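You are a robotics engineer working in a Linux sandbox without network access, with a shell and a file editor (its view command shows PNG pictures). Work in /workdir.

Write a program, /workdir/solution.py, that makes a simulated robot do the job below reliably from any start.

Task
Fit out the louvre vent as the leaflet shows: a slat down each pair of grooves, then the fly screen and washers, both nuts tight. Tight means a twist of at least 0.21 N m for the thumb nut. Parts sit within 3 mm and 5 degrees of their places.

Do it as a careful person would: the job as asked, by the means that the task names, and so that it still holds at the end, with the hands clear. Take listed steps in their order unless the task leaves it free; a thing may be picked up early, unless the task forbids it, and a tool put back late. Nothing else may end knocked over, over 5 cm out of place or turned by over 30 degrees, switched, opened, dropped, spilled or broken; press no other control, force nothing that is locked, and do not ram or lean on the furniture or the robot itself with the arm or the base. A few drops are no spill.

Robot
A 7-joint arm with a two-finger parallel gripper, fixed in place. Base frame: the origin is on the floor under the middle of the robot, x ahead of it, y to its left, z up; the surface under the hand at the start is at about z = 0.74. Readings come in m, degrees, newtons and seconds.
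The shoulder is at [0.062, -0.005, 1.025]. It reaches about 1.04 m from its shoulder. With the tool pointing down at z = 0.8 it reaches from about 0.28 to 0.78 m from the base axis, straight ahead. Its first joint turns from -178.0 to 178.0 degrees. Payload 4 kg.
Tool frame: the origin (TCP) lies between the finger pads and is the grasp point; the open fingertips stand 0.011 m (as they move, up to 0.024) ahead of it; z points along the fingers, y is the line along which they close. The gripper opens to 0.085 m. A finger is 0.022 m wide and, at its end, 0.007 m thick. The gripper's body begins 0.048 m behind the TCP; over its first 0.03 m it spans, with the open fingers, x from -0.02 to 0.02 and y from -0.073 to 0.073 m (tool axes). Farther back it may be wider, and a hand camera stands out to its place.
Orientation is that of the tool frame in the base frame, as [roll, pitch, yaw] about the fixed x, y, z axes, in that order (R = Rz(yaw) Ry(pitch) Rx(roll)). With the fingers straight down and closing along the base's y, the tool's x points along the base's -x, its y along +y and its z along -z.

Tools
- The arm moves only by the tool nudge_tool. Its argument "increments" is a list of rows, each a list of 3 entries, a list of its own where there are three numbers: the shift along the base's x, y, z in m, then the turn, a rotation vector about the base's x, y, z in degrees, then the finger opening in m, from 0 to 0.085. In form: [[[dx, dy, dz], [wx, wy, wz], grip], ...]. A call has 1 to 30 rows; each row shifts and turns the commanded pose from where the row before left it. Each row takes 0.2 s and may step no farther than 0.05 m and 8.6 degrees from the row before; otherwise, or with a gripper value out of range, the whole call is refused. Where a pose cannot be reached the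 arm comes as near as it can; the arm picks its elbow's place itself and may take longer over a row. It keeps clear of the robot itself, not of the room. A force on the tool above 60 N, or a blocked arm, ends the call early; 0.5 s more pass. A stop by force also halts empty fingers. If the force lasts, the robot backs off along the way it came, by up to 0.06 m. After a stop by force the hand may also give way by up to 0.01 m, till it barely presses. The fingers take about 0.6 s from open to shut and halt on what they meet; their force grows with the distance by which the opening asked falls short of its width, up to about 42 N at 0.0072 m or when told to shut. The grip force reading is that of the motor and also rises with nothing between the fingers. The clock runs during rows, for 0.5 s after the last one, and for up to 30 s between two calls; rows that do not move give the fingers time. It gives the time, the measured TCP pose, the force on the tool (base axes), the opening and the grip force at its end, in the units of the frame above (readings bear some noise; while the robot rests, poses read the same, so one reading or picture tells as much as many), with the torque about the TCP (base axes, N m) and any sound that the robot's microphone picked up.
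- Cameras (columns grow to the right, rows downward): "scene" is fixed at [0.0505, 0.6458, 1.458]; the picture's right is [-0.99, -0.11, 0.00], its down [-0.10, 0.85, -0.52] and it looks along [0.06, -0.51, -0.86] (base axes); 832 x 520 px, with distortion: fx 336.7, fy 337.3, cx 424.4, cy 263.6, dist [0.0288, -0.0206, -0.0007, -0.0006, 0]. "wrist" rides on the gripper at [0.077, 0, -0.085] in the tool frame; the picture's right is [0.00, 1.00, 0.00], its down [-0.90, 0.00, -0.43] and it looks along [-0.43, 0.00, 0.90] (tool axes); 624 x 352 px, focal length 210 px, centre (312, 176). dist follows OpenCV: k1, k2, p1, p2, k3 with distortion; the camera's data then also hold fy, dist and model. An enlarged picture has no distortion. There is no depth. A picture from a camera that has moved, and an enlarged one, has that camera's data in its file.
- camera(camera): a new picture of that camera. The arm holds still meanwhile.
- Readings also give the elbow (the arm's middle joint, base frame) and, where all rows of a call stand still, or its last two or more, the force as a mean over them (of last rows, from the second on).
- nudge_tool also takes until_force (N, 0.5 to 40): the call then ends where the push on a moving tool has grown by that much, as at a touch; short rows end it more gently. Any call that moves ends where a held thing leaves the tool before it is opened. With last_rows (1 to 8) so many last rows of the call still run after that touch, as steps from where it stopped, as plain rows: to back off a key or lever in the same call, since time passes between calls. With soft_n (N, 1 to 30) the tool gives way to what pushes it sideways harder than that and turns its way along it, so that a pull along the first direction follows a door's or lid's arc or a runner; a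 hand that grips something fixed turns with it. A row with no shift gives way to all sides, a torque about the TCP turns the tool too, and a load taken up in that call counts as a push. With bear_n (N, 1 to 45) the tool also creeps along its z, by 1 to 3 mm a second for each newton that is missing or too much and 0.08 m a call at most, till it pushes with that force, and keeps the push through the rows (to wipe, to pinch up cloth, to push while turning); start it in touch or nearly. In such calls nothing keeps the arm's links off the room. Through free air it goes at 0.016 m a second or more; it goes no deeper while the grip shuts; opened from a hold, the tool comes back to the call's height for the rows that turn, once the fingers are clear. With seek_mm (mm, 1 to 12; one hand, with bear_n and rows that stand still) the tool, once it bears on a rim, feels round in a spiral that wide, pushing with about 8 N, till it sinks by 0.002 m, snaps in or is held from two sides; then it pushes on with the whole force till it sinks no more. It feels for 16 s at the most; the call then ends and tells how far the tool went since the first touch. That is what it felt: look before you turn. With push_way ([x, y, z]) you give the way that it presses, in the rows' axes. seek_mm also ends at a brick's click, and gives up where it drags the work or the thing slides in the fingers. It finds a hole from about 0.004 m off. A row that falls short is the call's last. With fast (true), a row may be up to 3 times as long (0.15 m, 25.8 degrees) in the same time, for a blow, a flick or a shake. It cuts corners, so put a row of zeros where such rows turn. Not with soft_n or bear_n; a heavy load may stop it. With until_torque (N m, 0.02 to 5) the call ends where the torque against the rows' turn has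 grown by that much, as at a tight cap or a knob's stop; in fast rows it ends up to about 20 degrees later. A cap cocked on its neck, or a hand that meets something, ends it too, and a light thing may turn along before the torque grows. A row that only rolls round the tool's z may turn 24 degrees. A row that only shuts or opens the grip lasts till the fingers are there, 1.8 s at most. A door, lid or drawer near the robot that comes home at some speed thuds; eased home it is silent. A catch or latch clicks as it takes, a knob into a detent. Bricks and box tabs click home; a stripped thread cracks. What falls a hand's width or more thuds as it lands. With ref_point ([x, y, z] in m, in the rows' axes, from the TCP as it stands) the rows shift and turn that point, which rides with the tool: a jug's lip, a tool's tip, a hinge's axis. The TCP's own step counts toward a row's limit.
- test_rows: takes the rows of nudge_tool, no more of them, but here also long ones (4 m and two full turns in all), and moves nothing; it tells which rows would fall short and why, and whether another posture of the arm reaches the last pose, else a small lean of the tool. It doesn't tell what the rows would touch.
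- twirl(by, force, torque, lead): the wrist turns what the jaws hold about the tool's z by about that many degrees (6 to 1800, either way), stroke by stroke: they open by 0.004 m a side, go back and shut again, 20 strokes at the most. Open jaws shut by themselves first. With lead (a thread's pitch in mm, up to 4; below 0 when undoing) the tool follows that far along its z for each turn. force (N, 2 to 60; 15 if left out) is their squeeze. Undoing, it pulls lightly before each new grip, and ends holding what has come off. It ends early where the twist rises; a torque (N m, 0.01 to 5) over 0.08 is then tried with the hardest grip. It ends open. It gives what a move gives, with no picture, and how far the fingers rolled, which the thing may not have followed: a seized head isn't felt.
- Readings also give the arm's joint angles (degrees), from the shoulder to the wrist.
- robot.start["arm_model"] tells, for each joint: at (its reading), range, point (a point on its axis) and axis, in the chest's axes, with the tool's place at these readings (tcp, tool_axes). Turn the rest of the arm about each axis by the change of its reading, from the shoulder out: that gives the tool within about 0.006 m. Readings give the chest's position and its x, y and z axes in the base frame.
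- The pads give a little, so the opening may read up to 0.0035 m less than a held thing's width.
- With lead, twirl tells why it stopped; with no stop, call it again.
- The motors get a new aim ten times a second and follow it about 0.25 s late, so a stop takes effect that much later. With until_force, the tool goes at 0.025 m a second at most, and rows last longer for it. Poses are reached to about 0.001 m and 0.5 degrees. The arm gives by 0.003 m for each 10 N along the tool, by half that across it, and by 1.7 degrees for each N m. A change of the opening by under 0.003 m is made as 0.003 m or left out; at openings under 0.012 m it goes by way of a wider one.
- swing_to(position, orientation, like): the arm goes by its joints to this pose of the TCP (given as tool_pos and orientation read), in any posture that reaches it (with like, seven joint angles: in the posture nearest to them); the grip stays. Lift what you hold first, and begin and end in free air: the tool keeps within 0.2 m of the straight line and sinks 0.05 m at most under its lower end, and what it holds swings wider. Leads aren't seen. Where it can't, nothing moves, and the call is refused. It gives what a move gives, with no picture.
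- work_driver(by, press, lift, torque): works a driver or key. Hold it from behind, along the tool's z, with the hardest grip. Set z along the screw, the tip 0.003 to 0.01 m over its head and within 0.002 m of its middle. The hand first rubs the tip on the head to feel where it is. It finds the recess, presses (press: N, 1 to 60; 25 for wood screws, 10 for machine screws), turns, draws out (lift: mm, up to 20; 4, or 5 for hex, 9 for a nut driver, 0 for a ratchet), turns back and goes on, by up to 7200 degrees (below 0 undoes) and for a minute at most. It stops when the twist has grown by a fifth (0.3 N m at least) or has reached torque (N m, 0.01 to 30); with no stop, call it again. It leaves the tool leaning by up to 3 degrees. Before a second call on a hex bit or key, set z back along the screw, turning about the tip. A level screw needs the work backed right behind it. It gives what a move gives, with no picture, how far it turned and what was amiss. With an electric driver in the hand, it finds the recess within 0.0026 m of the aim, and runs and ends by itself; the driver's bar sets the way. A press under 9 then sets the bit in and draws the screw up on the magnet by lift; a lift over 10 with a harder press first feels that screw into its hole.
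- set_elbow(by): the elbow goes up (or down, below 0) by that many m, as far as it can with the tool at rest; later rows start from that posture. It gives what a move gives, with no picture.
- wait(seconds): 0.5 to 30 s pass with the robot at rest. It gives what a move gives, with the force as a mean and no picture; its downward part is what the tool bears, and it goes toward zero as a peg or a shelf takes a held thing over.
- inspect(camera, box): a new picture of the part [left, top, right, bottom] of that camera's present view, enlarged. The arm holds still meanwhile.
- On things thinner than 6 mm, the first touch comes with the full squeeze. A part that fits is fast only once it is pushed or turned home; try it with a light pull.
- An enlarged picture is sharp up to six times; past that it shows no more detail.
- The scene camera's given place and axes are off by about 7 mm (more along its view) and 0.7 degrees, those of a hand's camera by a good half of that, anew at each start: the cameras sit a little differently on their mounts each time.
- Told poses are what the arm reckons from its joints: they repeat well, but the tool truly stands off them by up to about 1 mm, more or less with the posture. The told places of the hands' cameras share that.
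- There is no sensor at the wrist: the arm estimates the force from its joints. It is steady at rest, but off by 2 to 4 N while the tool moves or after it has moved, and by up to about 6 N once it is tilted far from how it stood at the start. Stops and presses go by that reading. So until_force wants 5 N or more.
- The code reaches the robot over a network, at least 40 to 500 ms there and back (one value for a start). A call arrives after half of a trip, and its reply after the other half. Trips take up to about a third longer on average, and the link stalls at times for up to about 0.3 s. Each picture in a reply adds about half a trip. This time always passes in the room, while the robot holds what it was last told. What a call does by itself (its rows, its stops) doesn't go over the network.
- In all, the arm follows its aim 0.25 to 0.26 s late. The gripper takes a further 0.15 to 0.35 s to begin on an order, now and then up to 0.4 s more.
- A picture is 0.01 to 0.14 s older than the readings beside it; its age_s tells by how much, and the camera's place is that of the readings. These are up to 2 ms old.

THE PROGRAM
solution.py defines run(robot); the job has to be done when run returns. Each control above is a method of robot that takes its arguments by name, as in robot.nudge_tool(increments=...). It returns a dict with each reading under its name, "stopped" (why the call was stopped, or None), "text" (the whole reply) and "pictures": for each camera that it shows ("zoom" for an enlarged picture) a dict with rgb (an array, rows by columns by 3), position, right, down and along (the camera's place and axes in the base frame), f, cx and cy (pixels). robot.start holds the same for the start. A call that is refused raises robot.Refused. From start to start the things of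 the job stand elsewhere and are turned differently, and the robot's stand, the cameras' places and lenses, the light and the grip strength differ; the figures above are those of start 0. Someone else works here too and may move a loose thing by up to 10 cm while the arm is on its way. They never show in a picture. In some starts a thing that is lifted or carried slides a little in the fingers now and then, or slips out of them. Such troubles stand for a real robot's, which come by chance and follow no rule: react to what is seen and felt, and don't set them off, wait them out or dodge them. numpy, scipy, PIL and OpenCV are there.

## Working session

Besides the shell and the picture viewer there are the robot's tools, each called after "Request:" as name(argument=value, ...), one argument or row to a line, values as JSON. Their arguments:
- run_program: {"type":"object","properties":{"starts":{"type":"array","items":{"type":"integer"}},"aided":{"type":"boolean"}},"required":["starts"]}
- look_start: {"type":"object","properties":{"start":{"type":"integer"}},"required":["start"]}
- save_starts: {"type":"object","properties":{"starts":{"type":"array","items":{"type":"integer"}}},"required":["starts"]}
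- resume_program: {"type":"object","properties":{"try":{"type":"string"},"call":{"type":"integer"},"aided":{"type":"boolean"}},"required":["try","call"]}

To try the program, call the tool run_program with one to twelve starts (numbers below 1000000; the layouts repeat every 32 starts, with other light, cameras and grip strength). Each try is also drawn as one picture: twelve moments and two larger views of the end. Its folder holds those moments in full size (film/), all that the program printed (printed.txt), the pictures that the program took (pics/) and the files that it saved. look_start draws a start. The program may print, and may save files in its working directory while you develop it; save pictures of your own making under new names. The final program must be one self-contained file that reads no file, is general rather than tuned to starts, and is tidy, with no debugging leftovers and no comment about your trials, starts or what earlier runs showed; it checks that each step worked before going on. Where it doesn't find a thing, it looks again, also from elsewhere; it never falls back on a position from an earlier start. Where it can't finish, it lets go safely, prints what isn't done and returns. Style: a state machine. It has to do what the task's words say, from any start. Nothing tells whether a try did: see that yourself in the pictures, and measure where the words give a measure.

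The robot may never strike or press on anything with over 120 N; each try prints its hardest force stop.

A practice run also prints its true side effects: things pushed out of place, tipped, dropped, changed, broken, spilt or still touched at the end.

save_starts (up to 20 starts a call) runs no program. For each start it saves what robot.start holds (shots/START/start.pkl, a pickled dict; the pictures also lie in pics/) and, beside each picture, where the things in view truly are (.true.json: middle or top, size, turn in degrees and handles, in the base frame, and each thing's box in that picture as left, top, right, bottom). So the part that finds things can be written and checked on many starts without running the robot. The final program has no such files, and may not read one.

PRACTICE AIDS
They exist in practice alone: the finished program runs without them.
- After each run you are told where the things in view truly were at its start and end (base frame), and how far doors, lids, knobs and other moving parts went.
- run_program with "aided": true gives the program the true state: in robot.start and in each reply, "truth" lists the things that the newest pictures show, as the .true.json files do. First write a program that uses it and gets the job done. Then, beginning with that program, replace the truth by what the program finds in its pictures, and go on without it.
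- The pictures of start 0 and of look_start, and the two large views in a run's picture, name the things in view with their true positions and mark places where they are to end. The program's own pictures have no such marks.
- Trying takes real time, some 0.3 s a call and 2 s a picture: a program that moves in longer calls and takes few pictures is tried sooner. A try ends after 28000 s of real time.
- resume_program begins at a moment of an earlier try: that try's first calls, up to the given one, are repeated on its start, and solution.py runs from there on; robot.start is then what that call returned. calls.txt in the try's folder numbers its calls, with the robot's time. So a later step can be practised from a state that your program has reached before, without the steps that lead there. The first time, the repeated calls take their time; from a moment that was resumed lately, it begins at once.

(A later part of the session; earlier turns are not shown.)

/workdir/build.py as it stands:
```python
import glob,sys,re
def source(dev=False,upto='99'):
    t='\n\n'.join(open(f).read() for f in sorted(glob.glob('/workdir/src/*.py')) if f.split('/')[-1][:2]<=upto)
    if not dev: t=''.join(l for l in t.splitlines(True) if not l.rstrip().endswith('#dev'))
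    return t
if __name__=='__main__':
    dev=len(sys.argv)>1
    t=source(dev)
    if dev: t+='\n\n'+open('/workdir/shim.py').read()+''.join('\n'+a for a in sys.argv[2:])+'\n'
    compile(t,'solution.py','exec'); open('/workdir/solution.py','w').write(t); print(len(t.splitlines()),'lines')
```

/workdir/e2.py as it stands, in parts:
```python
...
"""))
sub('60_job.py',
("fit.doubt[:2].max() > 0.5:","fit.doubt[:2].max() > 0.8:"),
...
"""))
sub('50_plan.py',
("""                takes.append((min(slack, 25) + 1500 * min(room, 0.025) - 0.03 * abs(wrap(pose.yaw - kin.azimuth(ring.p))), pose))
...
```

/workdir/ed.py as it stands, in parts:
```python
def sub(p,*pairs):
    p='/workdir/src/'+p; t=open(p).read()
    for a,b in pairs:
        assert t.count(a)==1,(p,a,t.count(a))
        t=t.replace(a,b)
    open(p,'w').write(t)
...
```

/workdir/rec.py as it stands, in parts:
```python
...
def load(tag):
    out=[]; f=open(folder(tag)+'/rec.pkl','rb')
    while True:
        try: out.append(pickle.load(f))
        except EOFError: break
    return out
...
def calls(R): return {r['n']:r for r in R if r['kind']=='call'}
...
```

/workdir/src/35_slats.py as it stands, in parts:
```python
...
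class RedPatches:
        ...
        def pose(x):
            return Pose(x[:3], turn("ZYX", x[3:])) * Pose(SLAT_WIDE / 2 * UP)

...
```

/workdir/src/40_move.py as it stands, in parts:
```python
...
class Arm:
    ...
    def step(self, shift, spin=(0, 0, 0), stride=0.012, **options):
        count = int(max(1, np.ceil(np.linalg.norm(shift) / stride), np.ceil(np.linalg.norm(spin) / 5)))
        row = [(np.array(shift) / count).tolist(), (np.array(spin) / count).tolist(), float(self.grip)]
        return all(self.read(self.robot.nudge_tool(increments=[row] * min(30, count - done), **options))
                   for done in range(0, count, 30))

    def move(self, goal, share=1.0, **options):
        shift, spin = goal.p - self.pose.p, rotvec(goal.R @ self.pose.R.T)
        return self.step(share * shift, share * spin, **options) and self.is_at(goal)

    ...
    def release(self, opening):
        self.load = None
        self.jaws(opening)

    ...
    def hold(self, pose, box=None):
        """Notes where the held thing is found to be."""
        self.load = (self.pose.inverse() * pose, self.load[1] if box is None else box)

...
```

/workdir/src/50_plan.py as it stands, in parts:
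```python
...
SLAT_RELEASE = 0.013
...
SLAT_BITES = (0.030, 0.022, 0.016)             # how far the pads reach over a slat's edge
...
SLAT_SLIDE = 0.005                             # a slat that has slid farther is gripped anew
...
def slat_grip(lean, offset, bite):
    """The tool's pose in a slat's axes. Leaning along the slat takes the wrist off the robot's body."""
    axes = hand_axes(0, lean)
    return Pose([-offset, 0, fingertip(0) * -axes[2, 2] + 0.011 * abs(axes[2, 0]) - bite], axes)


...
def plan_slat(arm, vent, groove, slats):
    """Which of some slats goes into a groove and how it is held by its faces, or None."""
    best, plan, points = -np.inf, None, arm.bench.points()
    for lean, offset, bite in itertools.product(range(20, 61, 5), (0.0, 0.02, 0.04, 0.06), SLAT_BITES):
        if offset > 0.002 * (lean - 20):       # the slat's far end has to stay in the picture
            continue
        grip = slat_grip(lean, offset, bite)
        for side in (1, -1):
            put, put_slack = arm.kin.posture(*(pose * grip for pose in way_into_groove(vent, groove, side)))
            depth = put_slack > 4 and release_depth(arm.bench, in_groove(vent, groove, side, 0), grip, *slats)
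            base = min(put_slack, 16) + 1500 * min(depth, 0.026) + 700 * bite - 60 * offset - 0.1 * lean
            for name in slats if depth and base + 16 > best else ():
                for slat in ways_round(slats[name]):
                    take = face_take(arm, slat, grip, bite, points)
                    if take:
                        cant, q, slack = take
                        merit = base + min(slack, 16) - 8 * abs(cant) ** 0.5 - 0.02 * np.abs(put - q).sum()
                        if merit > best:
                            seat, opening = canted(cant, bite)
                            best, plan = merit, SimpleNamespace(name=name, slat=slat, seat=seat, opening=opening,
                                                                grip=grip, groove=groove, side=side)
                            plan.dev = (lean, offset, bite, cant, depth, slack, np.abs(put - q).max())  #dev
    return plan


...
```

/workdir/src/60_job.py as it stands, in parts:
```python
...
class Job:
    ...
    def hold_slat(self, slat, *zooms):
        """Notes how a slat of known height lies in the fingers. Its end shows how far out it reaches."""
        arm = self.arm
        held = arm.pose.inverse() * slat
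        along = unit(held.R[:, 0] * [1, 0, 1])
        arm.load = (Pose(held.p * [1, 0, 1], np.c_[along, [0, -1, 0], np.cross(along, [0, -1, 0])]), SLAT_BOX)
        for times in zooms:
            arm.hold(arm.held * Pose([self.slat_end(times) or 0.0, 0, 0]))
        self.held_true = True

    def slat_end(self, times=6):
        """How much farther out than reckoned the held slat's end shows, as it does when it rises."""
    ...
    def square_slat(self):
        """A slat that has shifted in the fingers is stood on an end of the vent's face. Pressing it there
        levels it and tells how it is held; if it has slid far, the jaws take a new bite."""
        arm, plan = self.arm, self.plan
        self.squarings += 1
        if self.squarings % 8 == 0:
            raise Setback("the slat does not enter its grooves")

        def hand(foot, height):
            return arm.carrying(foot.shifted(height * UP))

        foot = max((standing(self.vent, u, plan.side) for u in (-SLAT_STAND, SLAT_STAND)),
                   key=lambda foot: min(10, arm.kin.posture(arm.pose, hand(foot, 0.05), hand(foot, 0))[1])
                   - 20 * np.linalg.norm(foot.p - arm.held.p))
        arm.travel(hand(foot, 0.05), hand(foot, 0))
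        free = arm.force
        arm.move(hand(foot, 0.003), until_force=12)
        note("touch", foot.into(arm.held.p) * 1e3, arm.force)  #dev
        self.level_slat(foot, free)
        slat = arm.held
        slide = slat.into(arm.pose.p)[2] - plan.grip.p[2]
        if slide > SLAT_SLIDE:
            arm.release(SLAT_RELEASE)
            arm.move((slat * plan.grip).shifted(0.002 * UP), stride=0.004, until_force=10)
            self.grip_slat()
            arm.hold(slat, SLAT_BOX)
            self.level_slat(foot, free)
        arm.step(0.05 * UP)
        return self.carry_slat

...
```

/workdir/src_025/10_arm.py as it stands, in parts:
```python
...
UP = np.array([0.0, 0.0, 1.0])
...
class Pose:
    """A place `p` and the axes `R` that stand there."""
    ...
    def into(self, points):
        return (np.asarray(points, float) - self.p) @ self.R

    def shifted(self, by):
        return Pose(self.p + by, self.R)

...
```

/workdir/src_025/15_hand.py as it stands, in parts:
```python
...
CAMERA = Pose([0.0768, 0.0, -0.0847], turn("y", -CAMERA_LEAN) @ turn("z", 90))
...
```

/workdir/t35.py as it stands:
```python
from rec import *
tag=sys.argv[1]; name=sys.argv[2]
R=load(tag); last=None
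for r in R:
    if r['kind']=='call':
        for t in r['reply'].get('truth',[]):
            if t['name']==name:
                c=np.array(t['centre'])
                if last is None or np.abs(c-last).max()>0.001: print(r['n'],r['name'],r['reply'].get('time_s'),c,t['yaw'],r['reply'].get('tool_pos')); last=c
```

```bash
cd /workdir; cat src/20_see.py src/25_things.py
```

```text
# ---------------------------------------------------------------- seeing

BRIGHT = (0.6, 0.3, 0.1)
DARK = (-0.2, -0.3, -0.5)
RED = (1.0, -0.9, 0.0)
GREEN = (-0.5, 1.0, -0.3)
YELLOW = (0.9, 0.4, -0.7)
ANY = (0.0, 0.0, 0.0)


class View:
    """A picture of the wrist camera, with what it takes to measure in it."""

    def __init__(self, picture, mount, gap, blur=0.7, seat=CAMERA):
        axes = np.transpose([picture["right"], picture["down"], picture["along"]])
        self.told = Pose(picture["position"], Rotation.from_matrix(axes).as_matrix())
        self.camera = self.told.adjusted(mount)
        self.tool = self.told * seat.inverse()
        self.f = picture["f"]
        self.centre = np.array([picture["cx"], picture["cy"]]) - 0.5
        self.rgb = cv2.GaussianBlur(np.asarray(picture["rgb"], np.float32), (0, 0), blur)
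        self.size = np.array(self.rgb.shape[1::-1])
        self.free = np.zeros(self.rgb.shape[:2], np.float32)
        self.free[3:-3, 3:-3] = 1
        for box in finger_boxes(gap):
            self.cover(self.tool.out(corners(box, 0.002)))
        self.level = 20 + float(np.median(self.rgb[self.free > 0])) if self.free.any() else 100.0

    def silhouette(self, points):
        """A mask of the pixels that a convex thing takes up."""
        outline = np.round(4 * np.clip(self.project(points), -7000, 7000)).astype(np.int32)
        return cv2.fillConvexPoly(np.zeros(self.free.shape, np.uint8), cv2.convexHull(outline), 1, shift=2)

    def cover(self, points):
        """Marks what lies behind a convex thing as not seen."""
        self.free[self.silhouette(points) > 0] = 0

    def project(self, points, camera=None):
        seen = (camera or self.camera).into(points)
        return self.f * seen[..., :2] / np.maximum(seen[..., 2:], 0.005) + self.centre

    def depth(self, points):
        return self.camera.into(points)[..., 2]

    def colours(self, points):
        """The colour at each point, and whether the point is in sight."""
        pixels = self.project(points)
        return sample(self.rgb, pixels), (sample(self.free, pixels) > 0.99) & (self.depth(points) > 0.02)


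def redness(rgb):
    return np.log(rgb + 8) @ np.float32([1, -2, 1])


def sample(image, pixels):
    """An image's values at any array of (column, row) places."""
    flat = np.clip(pixels, -9, 9000).astype(np.float32).reshape(-1, pixels.shape[-2], 2)
    values = cv2.remap(image, flat, None, cv2.INTER_LINEAR)
    return values.reshape(pixels.shape[:-1] + image.shape[2:])


class Outline:
    """Points on a thing's edges. Each has the way along its edge (the thing lies to the left),
    the colour by which the thing stands out there, and the side face that drops (or rises) from it."""

    def __init__(self, points, ways, colour, drop=(0, 0, 0)):
        self.points = np.array(points, float)
        self.ways, self.colour, self.drop = (np.broadcast_to(np.array(a, float), self.points.shape)
                                             for a in (ways, colour, drop))

    def __add__(self, other):
        return Outline(*(np.vstack([getattr(self, a), getattr(other, a)])
                         for a in ("points", "ways", "colour", "drop")))

    @staticmethod
    def line(a, b, colour, drop=0.0, step=0.004, margin=0.003):
        a, b = (np.r_[p, 0.0][:3] for p in (a, b))
        length = np.linalg.norm(b - a)
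        spots = np.linspace(margin, length - margin, max(2, round(length / step)))
        return Outline(a + np.outer(spots, unit(b - a)), unit(b - a), colour, (0, 0, -drop))

    @staticmethod
    def rectangle(half, colour, drop=0.0, centre=(0, 0), hole=False):
        ring = np.array([[-1, -1], [1, -1], [1, 1], [-1, 1]]) * half + centre
        ring = ring[::-1] if hole else ring
        sides = [Outline.line(ring[i - 1], ring[i], colour, drop) for i in range(4)]
        return sum(sides[1:], sides[0])

    @staticmethod
    def circle(radius, colour, drop=0.0, centre=(0, 0, 0), hole=False, sides=48):
        """A circle, or with few sides a polygon that has a side square to the x axis."""
        angles = np.radians(np.arange(48) * 7.5 + 3.75 * (sides < 48))
        facing = np.round(angles * sides / (2 * np.pi)) * 2 * np.pi / sides
        out, normal = (np.c_[np.cos(a), np.sin(a), 0 * a] for a in (angles, facing))
        out *= radius * np.cos(np.pi / sides) / np.cos(angles - facing)[:, None]
        return Outline(out + centre, np.cross(UP, normal) * (-1 if hole else 1), colour, (0, 0, -drop))


def plan_grid(centre, height, half, cell):
    steps = cell * np.arange(-int(half / cell), int(half / cell) + 1)
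    x, y = np.meshgrid(centre[0] + steps, centre[1] + steps)
    return np.dstack([x, y, np.full_like(x, height)])


def search(views, outline, centre, reach, yaws=(0,), cell=0.004, count=1):
    """The best places for an outline that lies level, at the height of `centre` and within reach
    of it: (score up to 1, pose), best first."""
    rim = int(np.linalg.norm(outline.points, axis=1).max() / cell) + 2
    plane = plan_grid(centre, centre[2], reach + rim * cell, cell)
    slopes, seen = np.zeros((2,) + plane.shape[:2], np.float32), np.zeros(plane.shape[:2], np.float32)
    for view in views:
        rgb, visible = view.colours(plane)
        shade = cv2.GaussianBlur(rgb @ np.float32(outline.colour[0]) / view.level, (0, 0), 0.8)
        slope = np.array(np.gradient(shade)[::-1])
        visible = cv2.erode(visible.astype(np.float32), np.ones((5, 5)))
        slopes += visible * slope / (np.hypot(*slope) + 0.03)
        seen += visible
    layers = [*(slopes / np.maximum(seen, 1)), (seen == 0).astype(np.float32)]
    best, best_yaw = np.zeros(seen.shape), np.zeros(seen.shape)
    for yaw in yaws:
        spots = np.round(outline.points @ turn("z", yaw).T / cell).astype(int) + rim
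        weights = (np.cross(UP, outline.ways) @ turn("z", yaw).T + UP) / len(spots)
        sums = []
        for layer, weight in zip(layers, weights.T):
            kernel = np.zeros((2 * rim + 1,) * 2, np.float32)
            np.add.at(kernel, (spots[:, 1], spots[:, 0]), weight)
            sums.append(cv2.filter2D(layer, -1, kernel, borderType=cv2.BORDER_CONSTANT))
        score = (sums[0] + sums[1]) / np.sqrt(np.maximum(1 - sums[2], 0.4))
        best_yaw[score > best] = yaw
        best = np.maximum(best, score)
    best[np.linalg.norm(plane - centre, axis=2) > reach] = 0
    peaks = np.flatnonzero((best == cv2.dilate(best, np.ones((7, 7)))) & (best > 0.1))
    peaks = peaks[np.argsort(-best.flat[peaks])][:count]
    return [(best.flat[i], Pose.flat(*plane.reshape(-1, 3)[i], best_yaw.flat[i])) for i in peaks]


def find_edges(view, camera, outline, pose, reach):
    """Looks across each point of an outline for its edge, up to `reach` mm or a few pixels away.
    Gives the points in sight, those with an edge, the edges' pixels and the ways across them."""
    points = pose.out(outline.points)
    pixels = view.project(points, camera)
    along = unit(view.project(points + 1e-4 * outline.ways @ pose.R.T, camera) - pixels + 1e-12)
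    inward = np.c_[along[:, 1], -along[:, 0]]
    flank = np.sum((pixels - view.project(points + outline.drop @ pose.R.T, camera)) * inward, 1)
    depth = camera.into(points)[:, 2]
    radius = np.clip(reach * 1e-3 * view.f / np.maximum(depth, 0.05), 2.5, 60)[:, None]
    offsets = np.arange(-np.ceil(radius.max()) - 4, np.ceil(radius.max()) + 4.1, 0.5)
    lines = pixels[:, None] + offsets[:, None] * inward[:, None]
    clear = sample(view.free, lines) > 0.99
    rgb = sum(sample(view.rgb, lines + side * along[:, None]) for side in (-1.2, 0, 1.2))
    change = np.gradient(rgb, axis=1) * (4 / 3 / view.level)
    rise = np.einsum("nkc,nc->nk", change, outline.colour)
    either = (flank > 4) | ~outline.colour.any(1)       # a lit side face may outshine the top
    rise[either] = 0.6 * np.linalg.norm(change[either], axis=2)
    trend = np.minimum(np.roll(rise, 6, 1), np.roll(rise, -6, 1))
    rise = (rise - np.maximum(trend, 0)) * clear
    peak = np.argmax(rise * np.exp(-(offsets / radius) ** 2) * (abs(offsets) <= radius), 1)
    strength = rise[np.arange(len(rise)), peak]
    weight = np.clip(rise - 0.5 * strength[:, None], 0, None) * (abs(offsets - offsets[peak, None]) <= 2)
    offset = (weight @ offsets) / (weight.sum(1) + 1e-9)
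    distinct = np.where(outline.drop[:, 2] > 0, flank < -4, (flank < 0.4) | (flank > 4))
    in_sight = distinct & (depth > 0.02) & clear[:, abs(offsets) <= 3].all(1)
    return in_sight, in_sight & (strength > 0.03), pixels + offset[:, None] * inward, inward


class Fit:
    """An outline laid onto pictures. `loose` tells how far the pose may be off (mm, degrees, in
    its own axes). With `mount`, the camera's true place on the hand is fitted too, starting from that.
    `support` is the share of the points in sight that found their edge, `count` their number."""

    MOUNT_LOOSE = np.array([4.0, 4.0, 4.0, 0.5, 0.5, 0.5])

    def __init__(self, views, outline, pose, loose, reach, mount=None):
        loose = np.r_[loose, self.MOUNT_LOOSE * (mount is not None)]
        free = np.flatnonzero(loose)
        x = np.r_[np.zeros(6), np.zeros(6) if mount is None else mount]

        def cameras(x):
            return [view.camera if mount is None else view.told.adjusted(x[6:]) for view in views]

        def misses(x):
            points = pose.adjusted(x).out(outline.points)
            return np.concatenate([np.sum((view.project(points, camera) - edge) * inward, 1)[found]
                                   for view, camera, (_, found, edge, inward) in zip(views, cameras(x), edges)])

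        scale = max(view.f / max(view.depth(pose.p), 0.1) for view in views) * 1e-3
        for span in reach * np.array([1, 0.7, 0.45, 0.25, 0.12, 0.06]):
            edges = [find_edges(view, camera, outline, pose.adjusted(x), span)
                     for view, camera in zip(views, cameras(x))]
            for _ in range(4):
                miss = misses(x)
                slope = np.array([misses(x + 0.01 * np.eye(12)[i]) - miss for i in free]).T * 100 * loose[free]
                weight = 1 / (1 + (miss / max(0.4, span * scale / 4)) ** 2)
                known = slope.T @ (slope * weight[:, None]) + np.eye(len(free))
                x[free] -= loose[free] * np.linalg.solve(known, slope.T @ (weight * miss) + x[free] / loose[free])
        self.pose, self.mount = pose.adjusted(x), x[6:]
        self.count = int(np.sum(abs(misses(x)) < max(1.0, 0.25 * scale)))
        self.in_sight = sum(in_sight.sum() for in_sight, *_ in edges)
        self.support = self.count / max(1, self.in_sight)
        self.doubt = np.zeros(12)
        self.doubt[free] = loose[free] * np.sqrt(np.diag(np.linalg.inv(known)))
        note("fit", x[:6], "sup", self.support, self.count, "doubt", self.doubt[:6], fit=(views, outline, self.pose))  #dev


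def best_fit(views, outline, poses, loose, reach):
    """The fit that finds most edges, of those begun at several poses."""
    return max((Fit(views, outline, pose, loose, reach) for pose in poses), key=lambda fit: fit.count)
# ---------------------------------------------------------------- the things' outlines

def vent_outline():
    """The top face: its rim, its opening and the grooves' mouths."""
    u, v = VENT_INNER
    edges = [((u, v), (u, -v)), ((-u, -v), (-u, v))]
    left = []
    for start, end in zip(GROOVE_U + 0.0073, np.r_[GROOVE_U[1:] - 0.0073, u]):
        left += [((start - 0.008, GROOVE_END), (start, GROOVE_END)), ((start, GROOVE_END), (start, v)),
                 ((start, v), (end, v))]
    edges += left + [((b[0], -b[1]), (a[0], -a[1])) for a, b in left]
    return sum((Outline.line(a, b, BRIGHT, VENT_HEIGHT) for a, b in edges),
               Outline.rectangle(VENT_OUTER, BRIGHT, VENT_HEIGHT))


def screen_outline():
    outline = Outline.rectangle((SCREEN_HALF,) * 2, GREEN, SCREEN_THICK)
    for side in (1, -1):
        outline += Outline.rectangle((0.107, 0.0475), GREEN, SCREEN_THICK, (0, side * 0.0555), hole=True)
    return outline


def slat_outline(drop=0.0):
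    """The slat's upper edge face; x runs along the slat and z up its width."""
    x, y = SLAT_HALF, SLAT_THICK / 2
    outline = Outline.line((-x, -y), (x, -y), RED, drop) + Outline.line((x, y), (-x, y), RED, drop)
    for side in (1, -1):
        outline += Outline.line((side * x, -side * y), (side * x, side * y), RED, drop, 0.0006, 0.0015)
    return outline


def leaflet_outline():
    """The leaflet's lower edge, along y, and the foot of its sides."""
    rise = 0.10 * np.array([np.sin(np.radians(LEAFLET_LEAN)), 0, np.cos(np.radians(LEAFLET_LEAN))])
    left, right = np.array([0, LEAFLET_HALF, 0]), np.array([0, -LEAFLET_HALF, 0])
    return (Outline.line(left, right, BRIGHT) + Outline.line(right, right + rise, BRIGHT)
            + Outline.line(left + rise, left, BRIGHT))


VENT, SCREEN, SLAT, LEAFLET = vent_outline(), screen_outline(), slat_outline(), leaflet_outline()
SLAT_ASLANT = slat_outline(SLAT_WIDE)          # for views that also show its faces
SLAT_BROW = Outline.line((0.09, SLAT_THICK / 2), (-0.09, SLAT_THICK / 2), RED)     # shows against the dark when seated
STUD_TIP = Outline.circle(0.002, ANY)
LEVEL = (10, 10, 0, 0, 0, 4)                   # a thing that lies level may be off in plan only
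VENT_RIM = Outline.rectangle(VENT_OUTER, BRIGHT, VENT_HEIGHT)
SCREEN_HOLES = (Outline.circle(0.00375, BRIGHT, centre=(0, STUD_V[0], 0), hole=True)
                + Outline.circle(0.00375, BRIGHT, centre=(0, STUD_V[1], 0), hole=True))


class Ring:
    """A kind of part that goes onto a stud. Its pose is that of the middle of its top face."""

    def __init__(self, name, radius, sides, hole, head, boss, colour, squeeze, rest):
        self.name, self.radius = name, radius
        self.head = head                       # the height of the part that is gripped
        self.height = head + boss[1]           # with the boss under it
        self.pitch = 360 / sides               # it looks the same when turned by this
        self.squeeze = squeeze                 # the opening asked of the jaws
        self.rest = rest                       # its top over the vent, when it has been set on the stud
        self.opening = 2 * radius + 0.014
        self.disc = Outline.circle(radius - 0.0002, colour)
        rim = Outline.circle(radius, ANY, head, sides=sides) + Outline.circle(radius, ANY, -head, -head * UP, sides=sides)
        self.outline = rim + Outline.circle(hole, ANY, hole=True)
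        self.faces = [(self.outline, self.height, Pose([0, 0, 0]))]     # each with its height and the ring's pose in it
        if boss[1]:
            under = rim + Outline.circle(boss[0], ANY, boss[1], boss[1] * UP) + Outline.circle(hole, ANY, 0, boss[1] * UP, True)
            self.faces.append((under, head, Pose(-head * UP, turn("x", 180))))
        self.box = np.array([[-radius, -radius, -self.height], [radius, radius, 0]])
        self.body = np.vstack([self.disc.points, self.disc.points - head * UP, [[0, 0, 0]]])

    def turns(self, pose):
        """The poses from which a fit finds how the sides stand."""
        return [pose * Pose.flat(0, 0, 0, yaw) for yaw in (0, -10, 10)[:1 + 2 * (self.pitch > 10)]]

    def resting(self, view, point, floor, sink):
        """The pose of a ring that shows at a point, either way up or on its rim, on a floor
        whose height is known to `sink` mm; or None."""
        ray, fits = point - view.camera.p, []

        def at(height):
            return point + ray * (floor + height - point[2]) / ray[2]

        for outline, height, ring in self.faces:
            starts = [(pose, (5, 5, sink, 0, 0, self.pitch // 10 * 3)) for pose in self.turns(Pose(at(height)))]
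            starts += [(Pose(at(self.radius), turn("ZY", [yaw, 90])) * Pose(self.head / 2 * UP), (sink, 5, 5, 15, 0, 0))
                       for yaw in bearing(-ray) + np.arange(-75, 76, 30)]
            fits += [(Fit([view], outline, pose, loose, 6), ring) for pose, loose in starts]
        fits = [(fit, ring) for fit, ring in fits if fit.pose.R[:, 2] @ unit(ray) < -0.15]      # edge-on, any line would do
        fit, ring = max(fits, key=lambda found: found[0].count * found[0].support)
        note("ring", self.name, fit.support, fit.count, (fit.pose * ring).p, (fit.pose * ring).R[:, 2])  #dev
        face = view.colours(fit.pose.out(0.8 * self.disc.points))[0].mean(1)
        smooth = np.median(abs(np.diff(face))) < 0.035 * view.level                             # mesh has edges all over
        return fit.pose * ring if smooth and fit.support > 0.65 and fit.count > 40 else None


WASHER = Ring("washer", 0.011, 48, 0.0035, 0.008, (0, 0), DARK, squeeze=0.018, rest=0.016)
NUT = Ring("nut", 0.015, 12, 0.0033, 0.011, (0.009, 0.005), YELLOW, squeeze=0.0, rest=0.038)
NUT_HOME = 0.032                               # the nut's top over the vent, when run down
NUT_TORQUE = 0.3
```

```bash
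cd /workdir; cat rec.py | head -40; ls runs | tail -30
```

```text
"""helpers to read a run's record"""
import pickle,glob,sys,cv2,numpy as np
import build
G={}
exec(build.source(False),G); globals().update({k:v for k,v in G.items() if not k.startswith('__')})
def folder(tag):
    return '/workdir/runs/'+tag
def load(tag):
    out=[]; f=open(folder(tag)+'/rec.pkl','rb')
    while True:
        try: out.append(pickle.load(f))
        except EOFError: break
    return out
def pic(c):
    ps=c['reply']['pictures']
    p=ps.get('zoom') or ps.get('wrist') or ps.get('scene')
    return dict(p,rgb=cv2.imdecode(p['rgb'],1)) if p else None
def calls(R): return {r['n']:r for r in R if r['kind']=='call'}
def sheet(ims,cols,out,sc=1.0):
    ims=[cv2.resize(i,None,fx=sc,fy=sc,interpolation=cv2.INTER_AREA if sc<1 else cv2.INTER_CUBIC) for i in ims]
    h=max(i.shape[0] for i in ims); w=max(i.shape[1] for i in ims); rows=-(-len(ims)//cols)
    S=np.zeros((rows*h,cols*w,3),np.uint8)
    for k,i in enumerate(ims): S[k//cols*h:k//cols*h+i.shape[0],k%cols*w:k%cols*w+i.shape[1]]=i
    cv2.imwrite(out,S[...,::-1])
def overlay(R,n,fits=True,last=True):
    c=calls(R)[n]; p=pic(c); im=p['rgb'].copy()
    if fits:
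        F=[r for r in R if r['kind']=='fit' and any(v[0]==n for v in r['views'])]
        for r in (F[-1:] if last else F):
            v=[v for v in r['views'] if v[0]==n][-1]
            pts=Pose(*r['pose']).out(r['outline'][0]); s=Pose(v[1],v[2]).into(pts)
            px=p['f']*s[:,:2]/np.maximum(s[:,2:],0.005)+[p['cx']-0.5,p['cy']-0.5]
            free=np.unpackbits(v[3])[:im.shape[0]*im.shape[1]].reshape(im.shape[:2])
            for x,y in px:
                if 0<=x<im.shape[1]-1 and 0<=y<im.shape[0]-1: im[int(round(y)),int(round(x))]=(0,255,255) if free[int(y),int(x)] else (255,0,255)
    cv2.putText(im,str(n),(5,18),0,0.6,(255,255,0),2)
    return im
if __name__=='__main__':
    a=sys.argv[1:]; R=load(a[0]); opts=[x for x in a[1:] if x.startswith('-')]; ns=[int(x) for x in a[1:] if not x.startswith('-')]
    ims=[overlay(R,n,'-raw' not in opts,'-all' not in opts) for n in ns]
025_start50
025_start51
025_start52
025_start53
025_start54
025_start55
026_start56
026_start57
026_start58
026_start59
026_start60
026_start61
026_start62
026_start63
026_start64
026_start65
026_start66
026_start67
027_start76
027_start77
027_start78
027_start79
027_start80
027_start81
027_start82
027_start83
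027_start84
027_start85
027_start86
027_start87
```

```bash
cd /workdir; cat > t38.py <<'E'
from rec import *
import os
for tag in sorted(os.listdir('runs')):
    if tag[:3] not in sys.argv[1:]: continue
    try: C=calls(load(tag))
    except Exception as e: continue
    out=[]
    for n in sorted(C):
        c=C[n]
        if c['kw'].get('bear_n'):
            p=np.array(c['reply']['tool_pos'])
            for m in range(n+1,n+6):
                if m not in C: break
                inc=C[m]['kw'].get('increments')
                if inc is not None and np.abs([i[0] for i in inc]).sum()>0:
                    d=np.sum([i[0] for i in inc],0); got=np.array(C[m]['reply'].get('tool_pos',p))-p
                    out.append('%s%.1f'%('r' if d[2]<0.04 else '',(got-d)[2]*1e3)+('!' if C[m]['reply'].get('stopped') else '')); break
    print(tag,' '.join(out[:24]))
E
python t38.py 026 027
```

```text
026_start56 -5.6 -5.6
026_start57 r-5.9 -6.3 -6.2 -5.3 -5.3
026_start58 -6.3 -6.4
026_start59 -7.1
026_start60 -6.2 r-6.7 -6.0 -6.2 -6.5 r-11.4 -8.9 -9.1
026_start61 -9.0
026_start62 -5.8
026_start63 -8.0 -4.8
026_start64 -4.7 -4.4 -4.7 -4.4 -6.0 r-5.2 -4.6
026_start65 -4.9 r-9.2 -10.4
026_start66 
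026_start67 r-4.2 -4.7 -4.6 -7.6
027_start76 -4.6 -4.1
027_start77 -5.8 -4.9 r-6.1 -6.1 -5.7 -4.8 -5.4 -5.5 -5.2 -5.0 -4.4 r-6.3 -5.1 -5.5 -5.6
027_start78 -5.2 -5.0
027_start79 -5.4 -5.3 r-9.5 -9.7 -9.5 -10.6 -11.3 -10.0 -9.9 -10.2 -11.0 -10.2 -10.1 -10.8 -11.1 -10.6 -10.2 -10.6 -10.5 -10.1 -9.2 -10.8 -10.9 -10.1
027_start80 
027_start81 
027_start82 -8.3 -4.6 -7.9 -8.0
027_start83 -9.7 -9.6
027_start84 -6.4
027_start85 -10.8 -10.3 -10.0
027_start86 -5.2 -6.0 r-5.6 -6.6 r-5.9 -6.0 -6.2 -5.8 -5.1 r-6.1 -5.7! r-6.3 -6.9 -5.5 -5.8 -7.1 -9.8 -6.3 -11.0
027_start87 r-5.4 -5.2
```

```bash
cd /workdir; cat > t39.py <<'E'
from rec import *
for lean in range(20,61,5):
    row=[]
    for offset in (0,0.02,0.04,0.06):
        if offset>0.002*(lean-20): continue
        for bite in SLAT_BITES:
            cam=slat_grip(lean,offset,bite)*CAMERA
            xs=np.arange(0,0.6,0.0005); s=cam.into(np.c_[xs,0*xs,0*xs]); rowpx=210*s[:,1]/s[:,2]+176
            row.append('%d/%d:%.0f'%(offset*1e3,bite*1e3,(xs[np.argmax(rowpx<1)] if (rowpx<1).any() else 0.6)*1e3-102))
    print(lean,' '.join(row))
E
python t39.py; grep -h "^plan\|plan [0-9]" runs/02[67]_start*/printed.txt | grep slat | sed 's/.*(//' | awk '{print $1,$2,$3}' | sort | uniq -c | sort -rn | head -20
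```

```text
20 0/30:11 0/22:17 0/16:20
25 0/30:18 0/22:25 0/16:30
30 0/30:28 0/22:36 0/16:42 20/30:8 20/22:16 20/16:22
35 0/30:40 0/22:49 0/16:56 20/30:20 20/22:29 20/16:36
40 0/30:56 0/22:66 0/16:75 20/30:36 20/22:46 20/16:55 40/30:16 40/22:26 40/16:35
45 0/30:76 0/22:90 0/16:100 20/30:56 20/22:70 20/16:80 40/30:36 40/22:50 40/16:60
50 0/30:106 0/22:122 0/16:135 20/30:86 20/22:102 20/16:114 40/30:66 40/22:82 40/16:94 60/30:46 60/22:62 60/16:74
55 0/30:149 0/22:170 0/16:186 20/30:129 20/22:150 20/16:166 40/30:109 40/22:130 40/16:146 60/30:89 60/22:110 60/16:126
60 0/30:220 0/22:249 0/16:270 20/30:200 20/22:229 20/16:250 40/30:181 40/22:209 40/16:230 60/30:160 60/22:189 60/16:210
```

```bash
cd /workdir; cp -r src src_027; cat t13.py | head -40; cat > e_a.py <<'E'
from ed import *
sub('60_job.py',
('''        """Notes how a slat of known height lies in the fingers. Its end shows how far out it reaches."""''',
 '''        """Notes how a slat of known height lies in the fingers. Its end shows how far out it reaches."""'''),
('''            arm.hold(arm.held * Pose([self.slat_end(times) or 0.0, 0, 0]))
''','''            self.end = self.slat_end(times)
            arm.hold(arm.held * Pose([self.end or 0.0, 0, 0]))
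'''),
('''        slide = slat.into(arm.pose.p)[2] - plan.grip.p[2]
        if slide > SLAT_SLIDE:
            arm.release(SLAT_RELEASE)
            arm.move((slat * plan.grip).shifted(0.002 * UP), stride=0.004, until_force=10)
''','''        if self.end is None and plan.grip.p[0] < 0.025:
            plan.grip = plan.grip.shifted([0.008, 0, 0])       # nearer to its end, to bring that into the picture
        if self.end is None or abs(slat.into(arm.pose.p)[2] - plan.grip.p[2]) > SLAT_SLIDE:
            arm.release(SLAT_RELEASE)
            arm.step(0.005 * UP)                               # takes back the push
            arm.move((slat * plan.grip).shifted(0.001 * UP), stride=0.004, until_force=10)
'''))
sub('50_plan.py',('(0.0, 0.02, 0.04, 0.06), SLAT_BITES)','(-0.005, 0.015, 0.035, 0.055), SLAT_BITES)'),
('''        if offset > 0.002 * (lean - 20):       # the''','''        if offset > 0.002 * (lean - 22):       # the'''))
E
python e_a.py; python build.py dev; python lg.py 027_start87 | cut -c1-330 | sed -n '/find_screen/,$p'
```

```text
from t0 import *
import sys,time
from layouts import layout
class R:
    def __init__(s,st): s.start=st
def setup(s):
    L=layout(s); g=lambda n:[t for t in L if t['name']==n]
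    if not g('louvre frame') or len(g('louvre slat'))<6: return None
    arm=Arm(R(pickle.load(open(f'shots/{s}/start.pkl','rb')))); b=arm.bench
    F=g('louvre frame')[0]; vent=Pose.flat(*F['centre'][:2],.795,F['yaw']+90); b.put('vent',vent,VENT_BODY)
    if g('leaflet'): T=g('leaflet')[0]; lf=Pose.flat(*T['centre'][:2],.74,T['yaw']+90)*Pose([-.094,0,0])
    else: lf=vent*Pose([.2,0,-.055])
    b.put('leaflet',lf,LEAFLET_BODY)
    slats={f's{i}':Pose.flat(*t['centre'][:2],.802,t['yaw']) for i,t in enumerate(sorted(g('louvre slat'),key=lambda t:t['centre'][0]))}
    for n,p in slats.items(): b.put(n,p,SLAT_BODY)
    rack=Pose.flat(*np.mean([p.p[:2] for p in slats.values()],0),.74,p.yaw); b.put('rack',rack,RACK_BODY)
    return arm,b,vent,slats,rack
fmt=lambda P:'%+d l%d o%d b%d c%d d%d'%(P.side,P.dev[0],P.dev[1]*1e3,P.dev[2]*1e3,P.dev[3],round(P.dev[4]*1e3)) if P else 'NONE'
if __name__=='__main__':
  for s in map(int,sys.argv[1:]):
    S=setup(s)
    if not S: continue
    arm,b,vent,slats,rack=S; o=[]; o2=[]; t0=time.time()
    for gr in range(6):
        lay=laid_out(vent,90)*SLAT_FACE.inverse(); b.put('x',lay,SLAT_BODY); o2.append(fmt(plan_slat(arm,vent,gr,{'x':lay}))); b.remove('x')
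        P=plan_slat(arm,vent,gr,slats); o.append(fmt(P))
        if P: slats.pop(P.name); b.remove(P.name)
        b.put(f'seated {gr}',in_groove(vent,gr,1,SLAT_SEATED),SLAT_BODY)
    print(s,vent.p[:2],*o,round(time.time()-t0),sep='|',flush=True); print('    scoop',*o2,sep='|')
2025 lines
389 718s find_screen | screen [0.39 -0.18 0.74] [-0.00 -0.00 1.00] 0.94 367 | 
392 727s take_screen | 
401 762s fit_screen | screen moved [-0.19 -0.29 -0.08] [0.00 -0.02 -0.06] | enter [0.00 0.00] [0.23 0.77 28.13] [1.00 1.60 -1.10] | down [0.33 -0.06 7.53] [2.40 0.80 -1.90] | 
417 782s check_screen | 
418 782s find_rings | 
480 829s take_ring | plan washer 0.0000 [0.0000 0.0000 0.0180] -90.05 | gripped 0.01 | stop: nudge_tool stopped in row 3: the held thing left the tool; the commanded pose is now the measured one | SETBACK the part slipped out of the fingers | DROP at [0.6451 0.1209 0.8108] lifted [0.0002 0.0001 0.0435] fit_ring | 
491 863s recover | 
493 866s find_vent | 
496 870s find_rings | 
555 918s take_ring | plan washer 0.0000 [0.0000 0.0000 0.0180] -90.13 | gripped 0.01 | 
565 952s fit_ring | ring moved [-0.47 -0.29 -0.09] [-0.00 0.16 -0.00] 0.95 | enter [0.00 0.00] [-0.97 -0.31 -6.61] [1.30 0.90 0.50] | down [-0.00 0.25 -0.21] [-0.40 0.00 1.00] | 
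582 976s check_ring | ring height washer [0.56 0.26 -0.17] 0.77 | 
583 976s find_rings | SETBACK no washer is to be seen | 
646 1029s recover | 
648 1050s find_vent | 
651 1052s find_rings | SETBACK no washer is to be seen | 
713 1100s recover | 
715 1120s find_vent | 
718 1122s find_rings | SETBACK no washer is to be seen | 
782 1172s recover | 
784 1194s find_vent | 
787 1195s find_rings | 
796 1202s take_ring | plan washer -30.00 [0.0000 0.0000 0.0180] 89.87 | SETBACK the washer is not where it was | 
801 1213s recover | 
803 1217s find_vent | 
806 1220s find_rings | 
815 1227s take_ring | plan washer -30.00 [0.0000 0.0000 0.0180] 89.87 | gripped 0.02 | 
831 1253s fit_ring | ring moved [-0.92 -0.09 -0.93] [0.00 0.51 0.00] 1.00 | enter [0.00 0.00] [-0.06 0.01 -6.29] [0.40 1.00 -0.70] | down [-0.26 0.21 -0.69] [0.00 1.20 0.70] | 
847 1275s check_ring | ring height washer [0.28 0.10 -0.11] 0.89 | 
848 1275s take_ring | plan nut -16.14 [0.0000 0.0000 0.0094] -90.05 | gripped 0.02 | 
862 1299s fit_ring | stop: swing_to the held thing left the tool; the commanded pose is now the measured one | SETBACK the part slipped out of the fingers | DROP at [0.5968 -0.0924 0.8704] lifted [-0.0523 0.1810 0.1035] fit_ring | 
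863 1302s recover | 
865 1305s find_vent | 
868 1308s find_rings | 
876 1316s take_ring | plan nut -57.50 [0.0000 0.0000 0.0094] -90.06 | gripped 0.03 | 
886 1337s fit_ring | ring moved [0.05 -0.46 0.33] [-0.00 0.00 -0.63] 0.96 | [stop r4] | enter [0.00 0.00] [0.11 -0.33 -8.13] [1.10 1.20 -3.50] | down [0.04 -0.24 -0.12] [1.40 0.80 -3.90] | 
902 1358s check_ring | ring height nut [-0.16 0.04 0.08] 0.96 | 
903 1358s tighten_nut | twirl [-0.87 -0.28 -4.13] | twirl [-0.97 -0.28 -3.73] | stop: twirl the twist at the wrist rose to the torque asked for | twirl [-1.47 -0.08 -2.13] | ring height nut [0.00 0.06 -0.91] 0.97 | 
918 1563s take_ring | plan nut -28.09 [0.0000 0.0000 0.0094] 89.94 | gripped 0.03 | 
934 1591s fit_ring | ring moved [-0.01 -0.02 0.47] [-0.00 0.09 -0.14] 1.00 | [stop r4] | enter [0.00 0.00] [0.40 0.06 -7.66] [0.20 2.30 -1.80] | down [0.45 0.05 0.33] [0.80 1.50 -1.30] | 
950 1613s check_ring | ring height nut [0.35 0.00 0.43] 1.00 | 
951 1613s tighten_nut | twirl [0.04 -1.01 -3.38] | twirl [-0.15 -0.10 -1.78] | stop: twirl the twist at the wrist rose to the torque asked for | twirl [-0.35 -0.30 -2.08] | ring height nut [0.90 -0.92 -0.40] 0.99 | 
966 1807s finish | END real 2010.28 cpu 180.03
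```

```bash
cd /workdir; python t35.py 027_start87 "washer" | cut -c1-220 | head -40; grep -n "ring \|STATE" runs/027_start87/printed.txt | sed -n '/583/,$p' | head -60 | cut -c1-200
```

```text
(no output)
```

```bash
cd /workdir; cat t35.py; ls runs/027_start87; cat shim.py | head -120
```

```text
from rec import *
tag=sys.argv[1]; name=sys.argv[2]
R=load(tag); last=None
for r in R:
    if r['kind']=='call':
        for t in r['reply'].get('truth',[]):
            if t['name']==name:
                c=np.array(t['centre'])
                if last is None or np.abs(c-last).max()>0.001: print(r['n'],r['name'],r['reply'].get('time_s'),c,t['yaw'],r['reply'].get('tool_pos')); last=c
calls.txt
film
film.png
log.txt
pics
printed.txt
rec.pkl
solution.py
# ---- development logging
import pickle, time, traceback, sys
_L={'f':None,'t':0,'n':0,'views':0,'rec':None}
def _s(a):
    if isinstance(a,np.ndarray): return '['+' '.join(_s(x) for x in a)+']'
    if isinstance(a,(list,tuple)): return '('+' '.join(_s(x) for x in a)+')'
    if isinstance(a,(float,np.floating)): return '%.4f'%a if abs(a)<1 and _L.get('fine') else '%.2f'%a
    return str(a)
def note(*a,view=None,fit=None):
    if _L['f'] is None: return
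    if view is not None: view.n=_L['n']; return
    _L['fine']=a[0] not in('fit',)
    if fit is not None:
        a=a+('views',[v.n for v in fit[0]][-4:],sys._getframe(2).f_code.co_name)
        o=fit[1]; pickle.dump(dict(kind='fit',n=_L['n'],views=[(v.n,v.camera.p,v.camera.R,np.packbits(v.free>0)) for v in fit[0]],outline=(o.points,o.ways,o.colour,o.drop),pose=(fit[2].p,fit[2].R),text=' '.join(map(_s,a))),_L['rec'])
    _L['f'].write('%d %.0fs '%(_L['n'],_L['t'])+' '.join(map(_s,a))+'\n'); _L['f'].flush()
class _Spy:
    def __init__(s,r):
        s._r=r; s.start=r.start; s.Refused=r.Refused; s.old=[]
        if _L.get('resume'):
            tag,upto=_L['resume']; f=open('/workdir/runs/%s/rec.pkl'%tag,'rb')
            while True:
                try: e=pickle.load(f)
                except EOFError: break
                if e['kind']=='call' and e['n']<=upto or e['kind']=='refused' and e['n']<upto: s.old.append(e)
            s.start=s._dec(s.old.pop(0))
        s._keep('start',{},s.start)
    def _dec(s,e):
        if e['kind']=='refused': raise s.Refused(e['text'])
        d=dict(e['reply']); d['pictures']={c:dict(p,rgb=cv2.imdecode(p['rgb'],1)) for c,p in d['pictures'].items()}; return d
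    def _call(s,name,kw):
        if not s.old: return getattr(s._r,name)(**kw)
        e=s.old.pop(0)
        if e['name']!=name: raise RuntimeError('diverged at %d: %s instead of %s'%(e['n'],name,e['name']))
        return s._dec(e)
    def _keep(s,name,kw,rep):
        d={k:v for k,v in rep.items() if k!='pictures'}
        d['pictures']={c:dict(p,rgb=cv2.imencode('.png',np.asarray(p['rgb']))[1]) for c,p in (rep.get('pictures') or {}).items()}
        _L['t']=rep.get('time_s',_L['t'])
        pickle.dump(dict(kind='call',n=_L['n'],name=name,kw=kw,reply=d),_L['rec']); _L['rec'].flush()
        if rep.get('stopped'): note('  stop:',name,rep['stopped'][:150])
    def __getattr__(s,name):
        def call(**kw):
            _L['n']+=1
            try: rep=s._call(name,kw)
            except s._r.Refused as e:
                _L['n']-=1; note('  REFUSED',name,str(e)[:150]); pickle.dump(dict(kind='refused',n=_L['n'],name=name,kw=kw,text=str(e)),_L['rec']); raise
            s._keep(name,kw,rep); return rep
        return call
_run=run
def run(robot):
    _L['f']=open('log.txt','w'); _L['rec']=open('rec.pkl','wb'); t=time.time()
    try: _run(_Spy(robot))
    except Exception: tb=traceback.format_exc(); note('CRASH',tb); print(tb[-300:])
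    note('END real',time.time()-t,'cpu',time.process_time())
    _L['f'].close(); _L['rec'].close()
def dev_hook(job,state,trouble):
    if 'slipped' in str(trouble):
        arm=job.arm; p=arm.pose.p.copy(); note('DROP at',p,'lifted',p-job.taken_at.p,job.fitting.__name__)
        if _L.get('stop_on_drop',False): return None
    return state
_picked=Job.picked_up
def _picked_up(job,fitting,lift):
    state=_picked(job,fitting,lift); _L['lifts']=_L.get('lifts',0)+1
    d=_L.get('drop',{}).get(_L['lifts'])
    if d:
        arm=job.arm; A=job.rack.R if job.rack and fitting.__name__.endswith('slat') else job.vent.R
        k=(np.sign(A[:,1]@job.vent.R[:,0]) if A is not job.vent.R else 1)**np.array([1,1,0])
        for sh,sp in d:
            if len(sh)==4: arm.step(job.vent.out(sh[:3])-arm.held.p,stride=0.02); sh=(0,0,0)
            arm.step(A@np.array(sh)*k,A@np.array(sp)*k,stride=0.02)
        arm.release(0.05); raise Setback('slipped (test)')
    return state
Job.picked_up=_picked_up
_choose=Job.choose_step
def choose_step(job):
    if _L.get('skip'): job.seated=6
    if job.seated>=_L.get('stop_at',99) or _L.get('lifts',0)>=_L.get('max_lifts',999) and not job.arm.load and not job.checking: return None
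    return _choose(job)
Job.choose_step=choose_step
_take=Job.take_ring
def take_ring(job):
    T=_L.get('topple',{}); k=job.kind
    if T.get(k.name):
        T[k.name]-=1; name,ring=job.next_ring(); job.rings[name]=(k,ring*Pose(-k.head*UP,turn('x',180))); job.setbacks=0
        return job.right_ring
    return _take(job)
Job.take_ring=take_ring
```

```bash
cd /workdir; python - <<'E'
from rec import *
R=load('027_start87')
names=set()
for r in R:
    if r['kind']=='call':
        for t in r['reply'].get('truth',[]): names.add(t['name'])
print(names)
E
grep -n " ring \|STATE\|SETB" runs/027_start87/log.txt | awk -F: '{print $2}' | awk '$1>=418 && $1<=660' | cut -c1-200 | head -90
```

```text
{'louvre slat', 'fly screen', 'slat rack', 'louvre frame', 'thumb nut', 'rubber washer', 'leaflet'}
418 782s STATE step_done
418 782s STATE choose_step
418 782s STATE find_rings
421 784s ring washer 0.9143 96 [0.6443 0.1211 0.7486] [0.0000 0.0000 1.00]
424 787s ring nut 1.00 100 [0.6482 -0.2727 0.7566] [0.0000 0.0000 1.0000]
425 787s ring nut 1.00 104 [0.7121 -0.2535 0.7566] [0.0000 0.0000 1.00]
426 787s ring washer 0.2658 21 [0.5859 -0.2662 0.7486] [0.0000 0.0000 1.00]
427 787s ring washer 0.1724 20 [0.7175 -0.2283 0.7516] [-0.9876 0.1572 0.0000]
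428 787s ring washer 0.2273 20 [0.6539 -0.2517 0.7486] [0.0000 0.0000 1.00]
433 798s ring nut 0.2934 49 [0.5266 0.2999 0.7556] [-0.3514 0.9362 -0.0000]
434 798s ring nut 0.3083 37 [0.4891 0.4501 0.7556] [0.0079 -1.0000 0.0000]
435 798s ring nut 0.2771 46 [0.5636 0.4427 0.7556] [-0.5733 0.8193 -0.0000]
436 798s ring nut 0.2417 29 [0.4474 0.3098 0.7556] [0.2500 -0.9682 0.0000]
439 805s ring washer 0.2689 32 [0.6675 -0.2548 0.7516] [0.9929 -0.1191 0.0000]
443 811s ring nut 0.2994 50 [0.4451 0.3089 0.7556] [-0.3997 -0.9166 -0.0000]
444 811s ring nut 0.3067 50 [0.4860 0.4622 0.7556] [0.3854 0.9228 -0.0000]
445 811s ring nut 0.3333 40 [0.4918 0.4461 0.7556] [-0.2737 -0.9618 0.0000]
446 811s ring nut 0.2695 45 [0.3656 0.3352 0.7556] [-0.9664 0.2571 -0.0000]
450 821s ring nut 0.1566 26 [0.2062 -0.6100 0.7556] [-0.7893 -0.6140 -0.0000]
451 821s ring washer 0.1466 17 [0.2664 -0.6290 0.7516] [0.5755 0.8178 0.0000]
452 821s ring washer 0.3277 39 [0.2311 -0.5229 0.7516] [-0.3227 0.9465 0.0000]
457 829s ring nut 0.4881 82 [0.4048 0.1994 0.8145] [-0.0812 0.9967 -0.0000]
458 829s ring nut 0.4702 79 [0.3973 0.1961 0.8181] [0.3352 0.9421 -0.0000]
459 829s ring washer 0.5714 68 [0.3986 0.0462 0.8132] [0.3794 0.9252 0.0000]
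460 829s ring washer 0.4286 51 [0.4011 0.0705 0.8172] [0.8928 0.4504 0.0000]
461 829s ring washer 0.4958 59 [0.4318 0.0378 0.8104] [0.8347 0.5506 0.0000]
462 829s ring washer 0.5462 65 [0.3983 0.0353 0.8173] [0.3087 0.9512 0.0000]
464 829s ring nut 0.5000 84 [0.3977 0.0245 0.8122] [-0.9867 -0.1628 -0.0000]
465 829s ring nut 0.4583 77 [0.4065 0.1989 0.8187] [0.3377 0.9412 -0.0000]
466 829s ring nut 0.6000 75 [0.4209 0.1288 0.8037] [-0.0000 -0.0000 -1.00]
467 829s ring nut 0.5357 90 [0.5050 0.0417 0.8123] [0.9964 0.0851 -0.0000]
468 829s ring washer 0.5126 61 [0.4258 0.0528 0.8134] [-0.1968 0.9804 0.0000]
469 829s ring washer 0.5210 62 [0.4006 0.1744 0.8127] [0.9814 -0.1920 0.0000]
470 829s ring washer 0.4874 58 [0.4848 0.1405 0.8190] [0.0977 -0.9952 0.0000]
471 829s ring washer 0.5462 65 [0.4005 0.0427 0.8136] [0.9800 0.1991 0.0000]
473 829s ring nut 0.5806 90 [0.5377 0.0378 0.7928] [0.0000 -0.0000 -1.0000]
474 829s ring nut 0.5380 85 [0.5369 0.0249 0.7870] [-0.0000 -0.0000 -1.00]
475 829s ring nut 0.5238 88 [0.5472 0.0727 0.8093] [0.9994 0.0346 -0.0000]
476 829s ring nut 0.5605 88 [0.5395 0.1365 0.7883] [-0.0000 -0.0000 -1.00]
477 829s ring washer 0.4951 51 [0.4853 0.1467 0.8135] [0.0000 0.0000 1.00]
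478 829s ring washer 0.4268 35 [0.4590 0.0609 0.8099] [0.0000 0.0000 1.00]
479 829s ring washer 0.5508 65 [0.5150 0.1304 0.8107] [-0.2454 -0.9694 0.0000]
480 829s ring washer 0.5294 63 [0.4593 0.0497 0.8164] [-0.0108 0.9999 0.0000]
480 829s STATE choose_step
480 829s STATE take_ring
491 863s SETBACK the part slipped out of the fingers
491 863s STATE recover
493 866s STATE find_vent
496 870s STATE choose_step
496 870s STATE find_rings
499 873s ring washer 0.8667 91 [0.6444 0.1203 0.7489] [0.0000 0.0000 1.00]
502 877s ring nut 1.00 100 [0.6479 -0.2727 0.7569] [0.0000 0.0000 1.0000]
503 877s ring nut 1.00 104 [0.7119 -0.2536 0.7569] [0.0000 0.0000 1.00]
504 877s ring washer 0.2278 18 [0.5856 -0.2662 0.7489] [0.0000 0.0000 1.00]
505 877s ring washer 0.1299 10 [0.6434 -0.2484 0.7489] [0.0000 0.0000 1.00]
506 877s ring washer 0.2241 26 [0.7153 -0.2288 0.7519] [-0.9895 0.1449 0.0000]
511 887s ring nut 0.3571 60 [0.5266 0.2962 0.7559] [-0.9953 0.0964 -0.0000]
512 887s ring nut 0.2381 40 [0.4404 0.3218 0.7559] [-0.2609 0.9654 -0.0000]
513 887s ring nut 0.3167 38 [0.4894 0.4499 0.7559] [-0.0203 -0.9998 0.0000]
514 887s ring nut 0.2699 44 [0.4025 0.3338 0.7559] [0.0005 1.0000 -0.0000]
515 887s ring washer 0.1597 19 [0.7021 0.3232 0.7519] [-0.9880 0.1547 0.0000]
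518 894s ring washer 0.1875 15 [0.7228 -0.2304 0.7489] [0.0000 0.0000 1.00]
522 900s ring nut 0.4000 48 [0.4903 0.4462 0.7559] [-0.2868 -0.9580 0.0000]
523 900s ring nut 0.3448 40 [0.4480 0.4566 0.7559] [-0.1884 -0.9821 0.0000]
524 900s ring nut 0.2738 46 [0.3645 0.3329 0.7559] [-0.9537 0.3009 -0.0000]
525 900s ring nut 0.3583 43 [0.4366 0.4593 0.7559] [-0.1969 -0.9804 0.0000]
529 911s ring nut 0.1810 21 [0.2104 -0.5979 0.7559] [-0.3801 0.9250 0.0000]
534 918s ring washer 0.3950 47 [0.3715 0.0373 0.8169] [0.9717 -0.2364 0.0000]
535 918s ring washer 0.4615 48 [0.3973 0.0646 0.8137] [0.0000 0.0000 1.00]
536 918s ring washer 0.3750 30 [0.4261 0.0809 0.8105] [0.0000 0.0000 1.00]
537 918s ring washer 0.5169 61 [0.3976 0.0465 0.8144] [0.0302 0.9995 0.0000]
539 918s ring nut 0.5259 61 [0.3968 0.1933 0.8107] [0.0000 0.0000 1.00]
540 918s ring nut 0.5119 86 [0.4054 0.2001 0.8144] [0.3491 0.9371 -0.0000]
541 918s ring nut 0.5449 91 [0.5052 0.0306 0.8103] [0.9939 -0.1107 -0.0000]
542 918s ring nut 0.6810 79 [0.4997 0.0183 0.8115] [0.0000 0.0000 1.0000]
543 918s ring washer 0.4958 59 [0.4585 0.1345 0.8114] [-0.4143 -0.9101 0.0000]
544 918s ring washer 0.4958 59 [0.3975 0.0450 0.8138] [0.2100 0.9777 0.0000]
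545 918s ring washer 0.4622 55 [0.4290 0.0504 0.8169] [0.5519 0.8339 0.0000]
546 918s ring washer 0.5042 60 [0.4492 0.0355 0.8126] [-0.7447 0.6674 0.0000]
548 918s ring nut 0.5928 99 [0.5053 0.1628 0.8115] [0.9951 0.0993 -0.0000]
549 918s ring nut 0.6964 78 [0.5307 0.0301 0.8127] [0.0000 0.0000 1.00]
550 918s ring nut 0.5506 87 [0.5367 0.0612 0.7960] [0.0000 -0.0000 -1.0000]
551 918s ring nut 0.5380 85 [0.5351 0.0375 0.7924] [-0.0000 -0.0000 -1.00]
552 918s ring washer 0.5299 62 [0.4848 0.0365 0.8163] [-0.7104 0.7038 0.0000]
553 918s ring washer 0.5085 60 [0.4863 0.1417 0.8165] [-0.3862 -0.9224 0.0000]
554 918s ring washer 0.5630 67 [0.4865 0.0638 0.8106] [-1.0000 0.0033 0.0000]
555 918s ring washer 0.1744 15 [0.4655 0.1038 0.8154] [0.0000 0.0000 1.00]
555 918s STATE choose_step
555 918s STATE take_ring
565 952s STATE fit_ring
```

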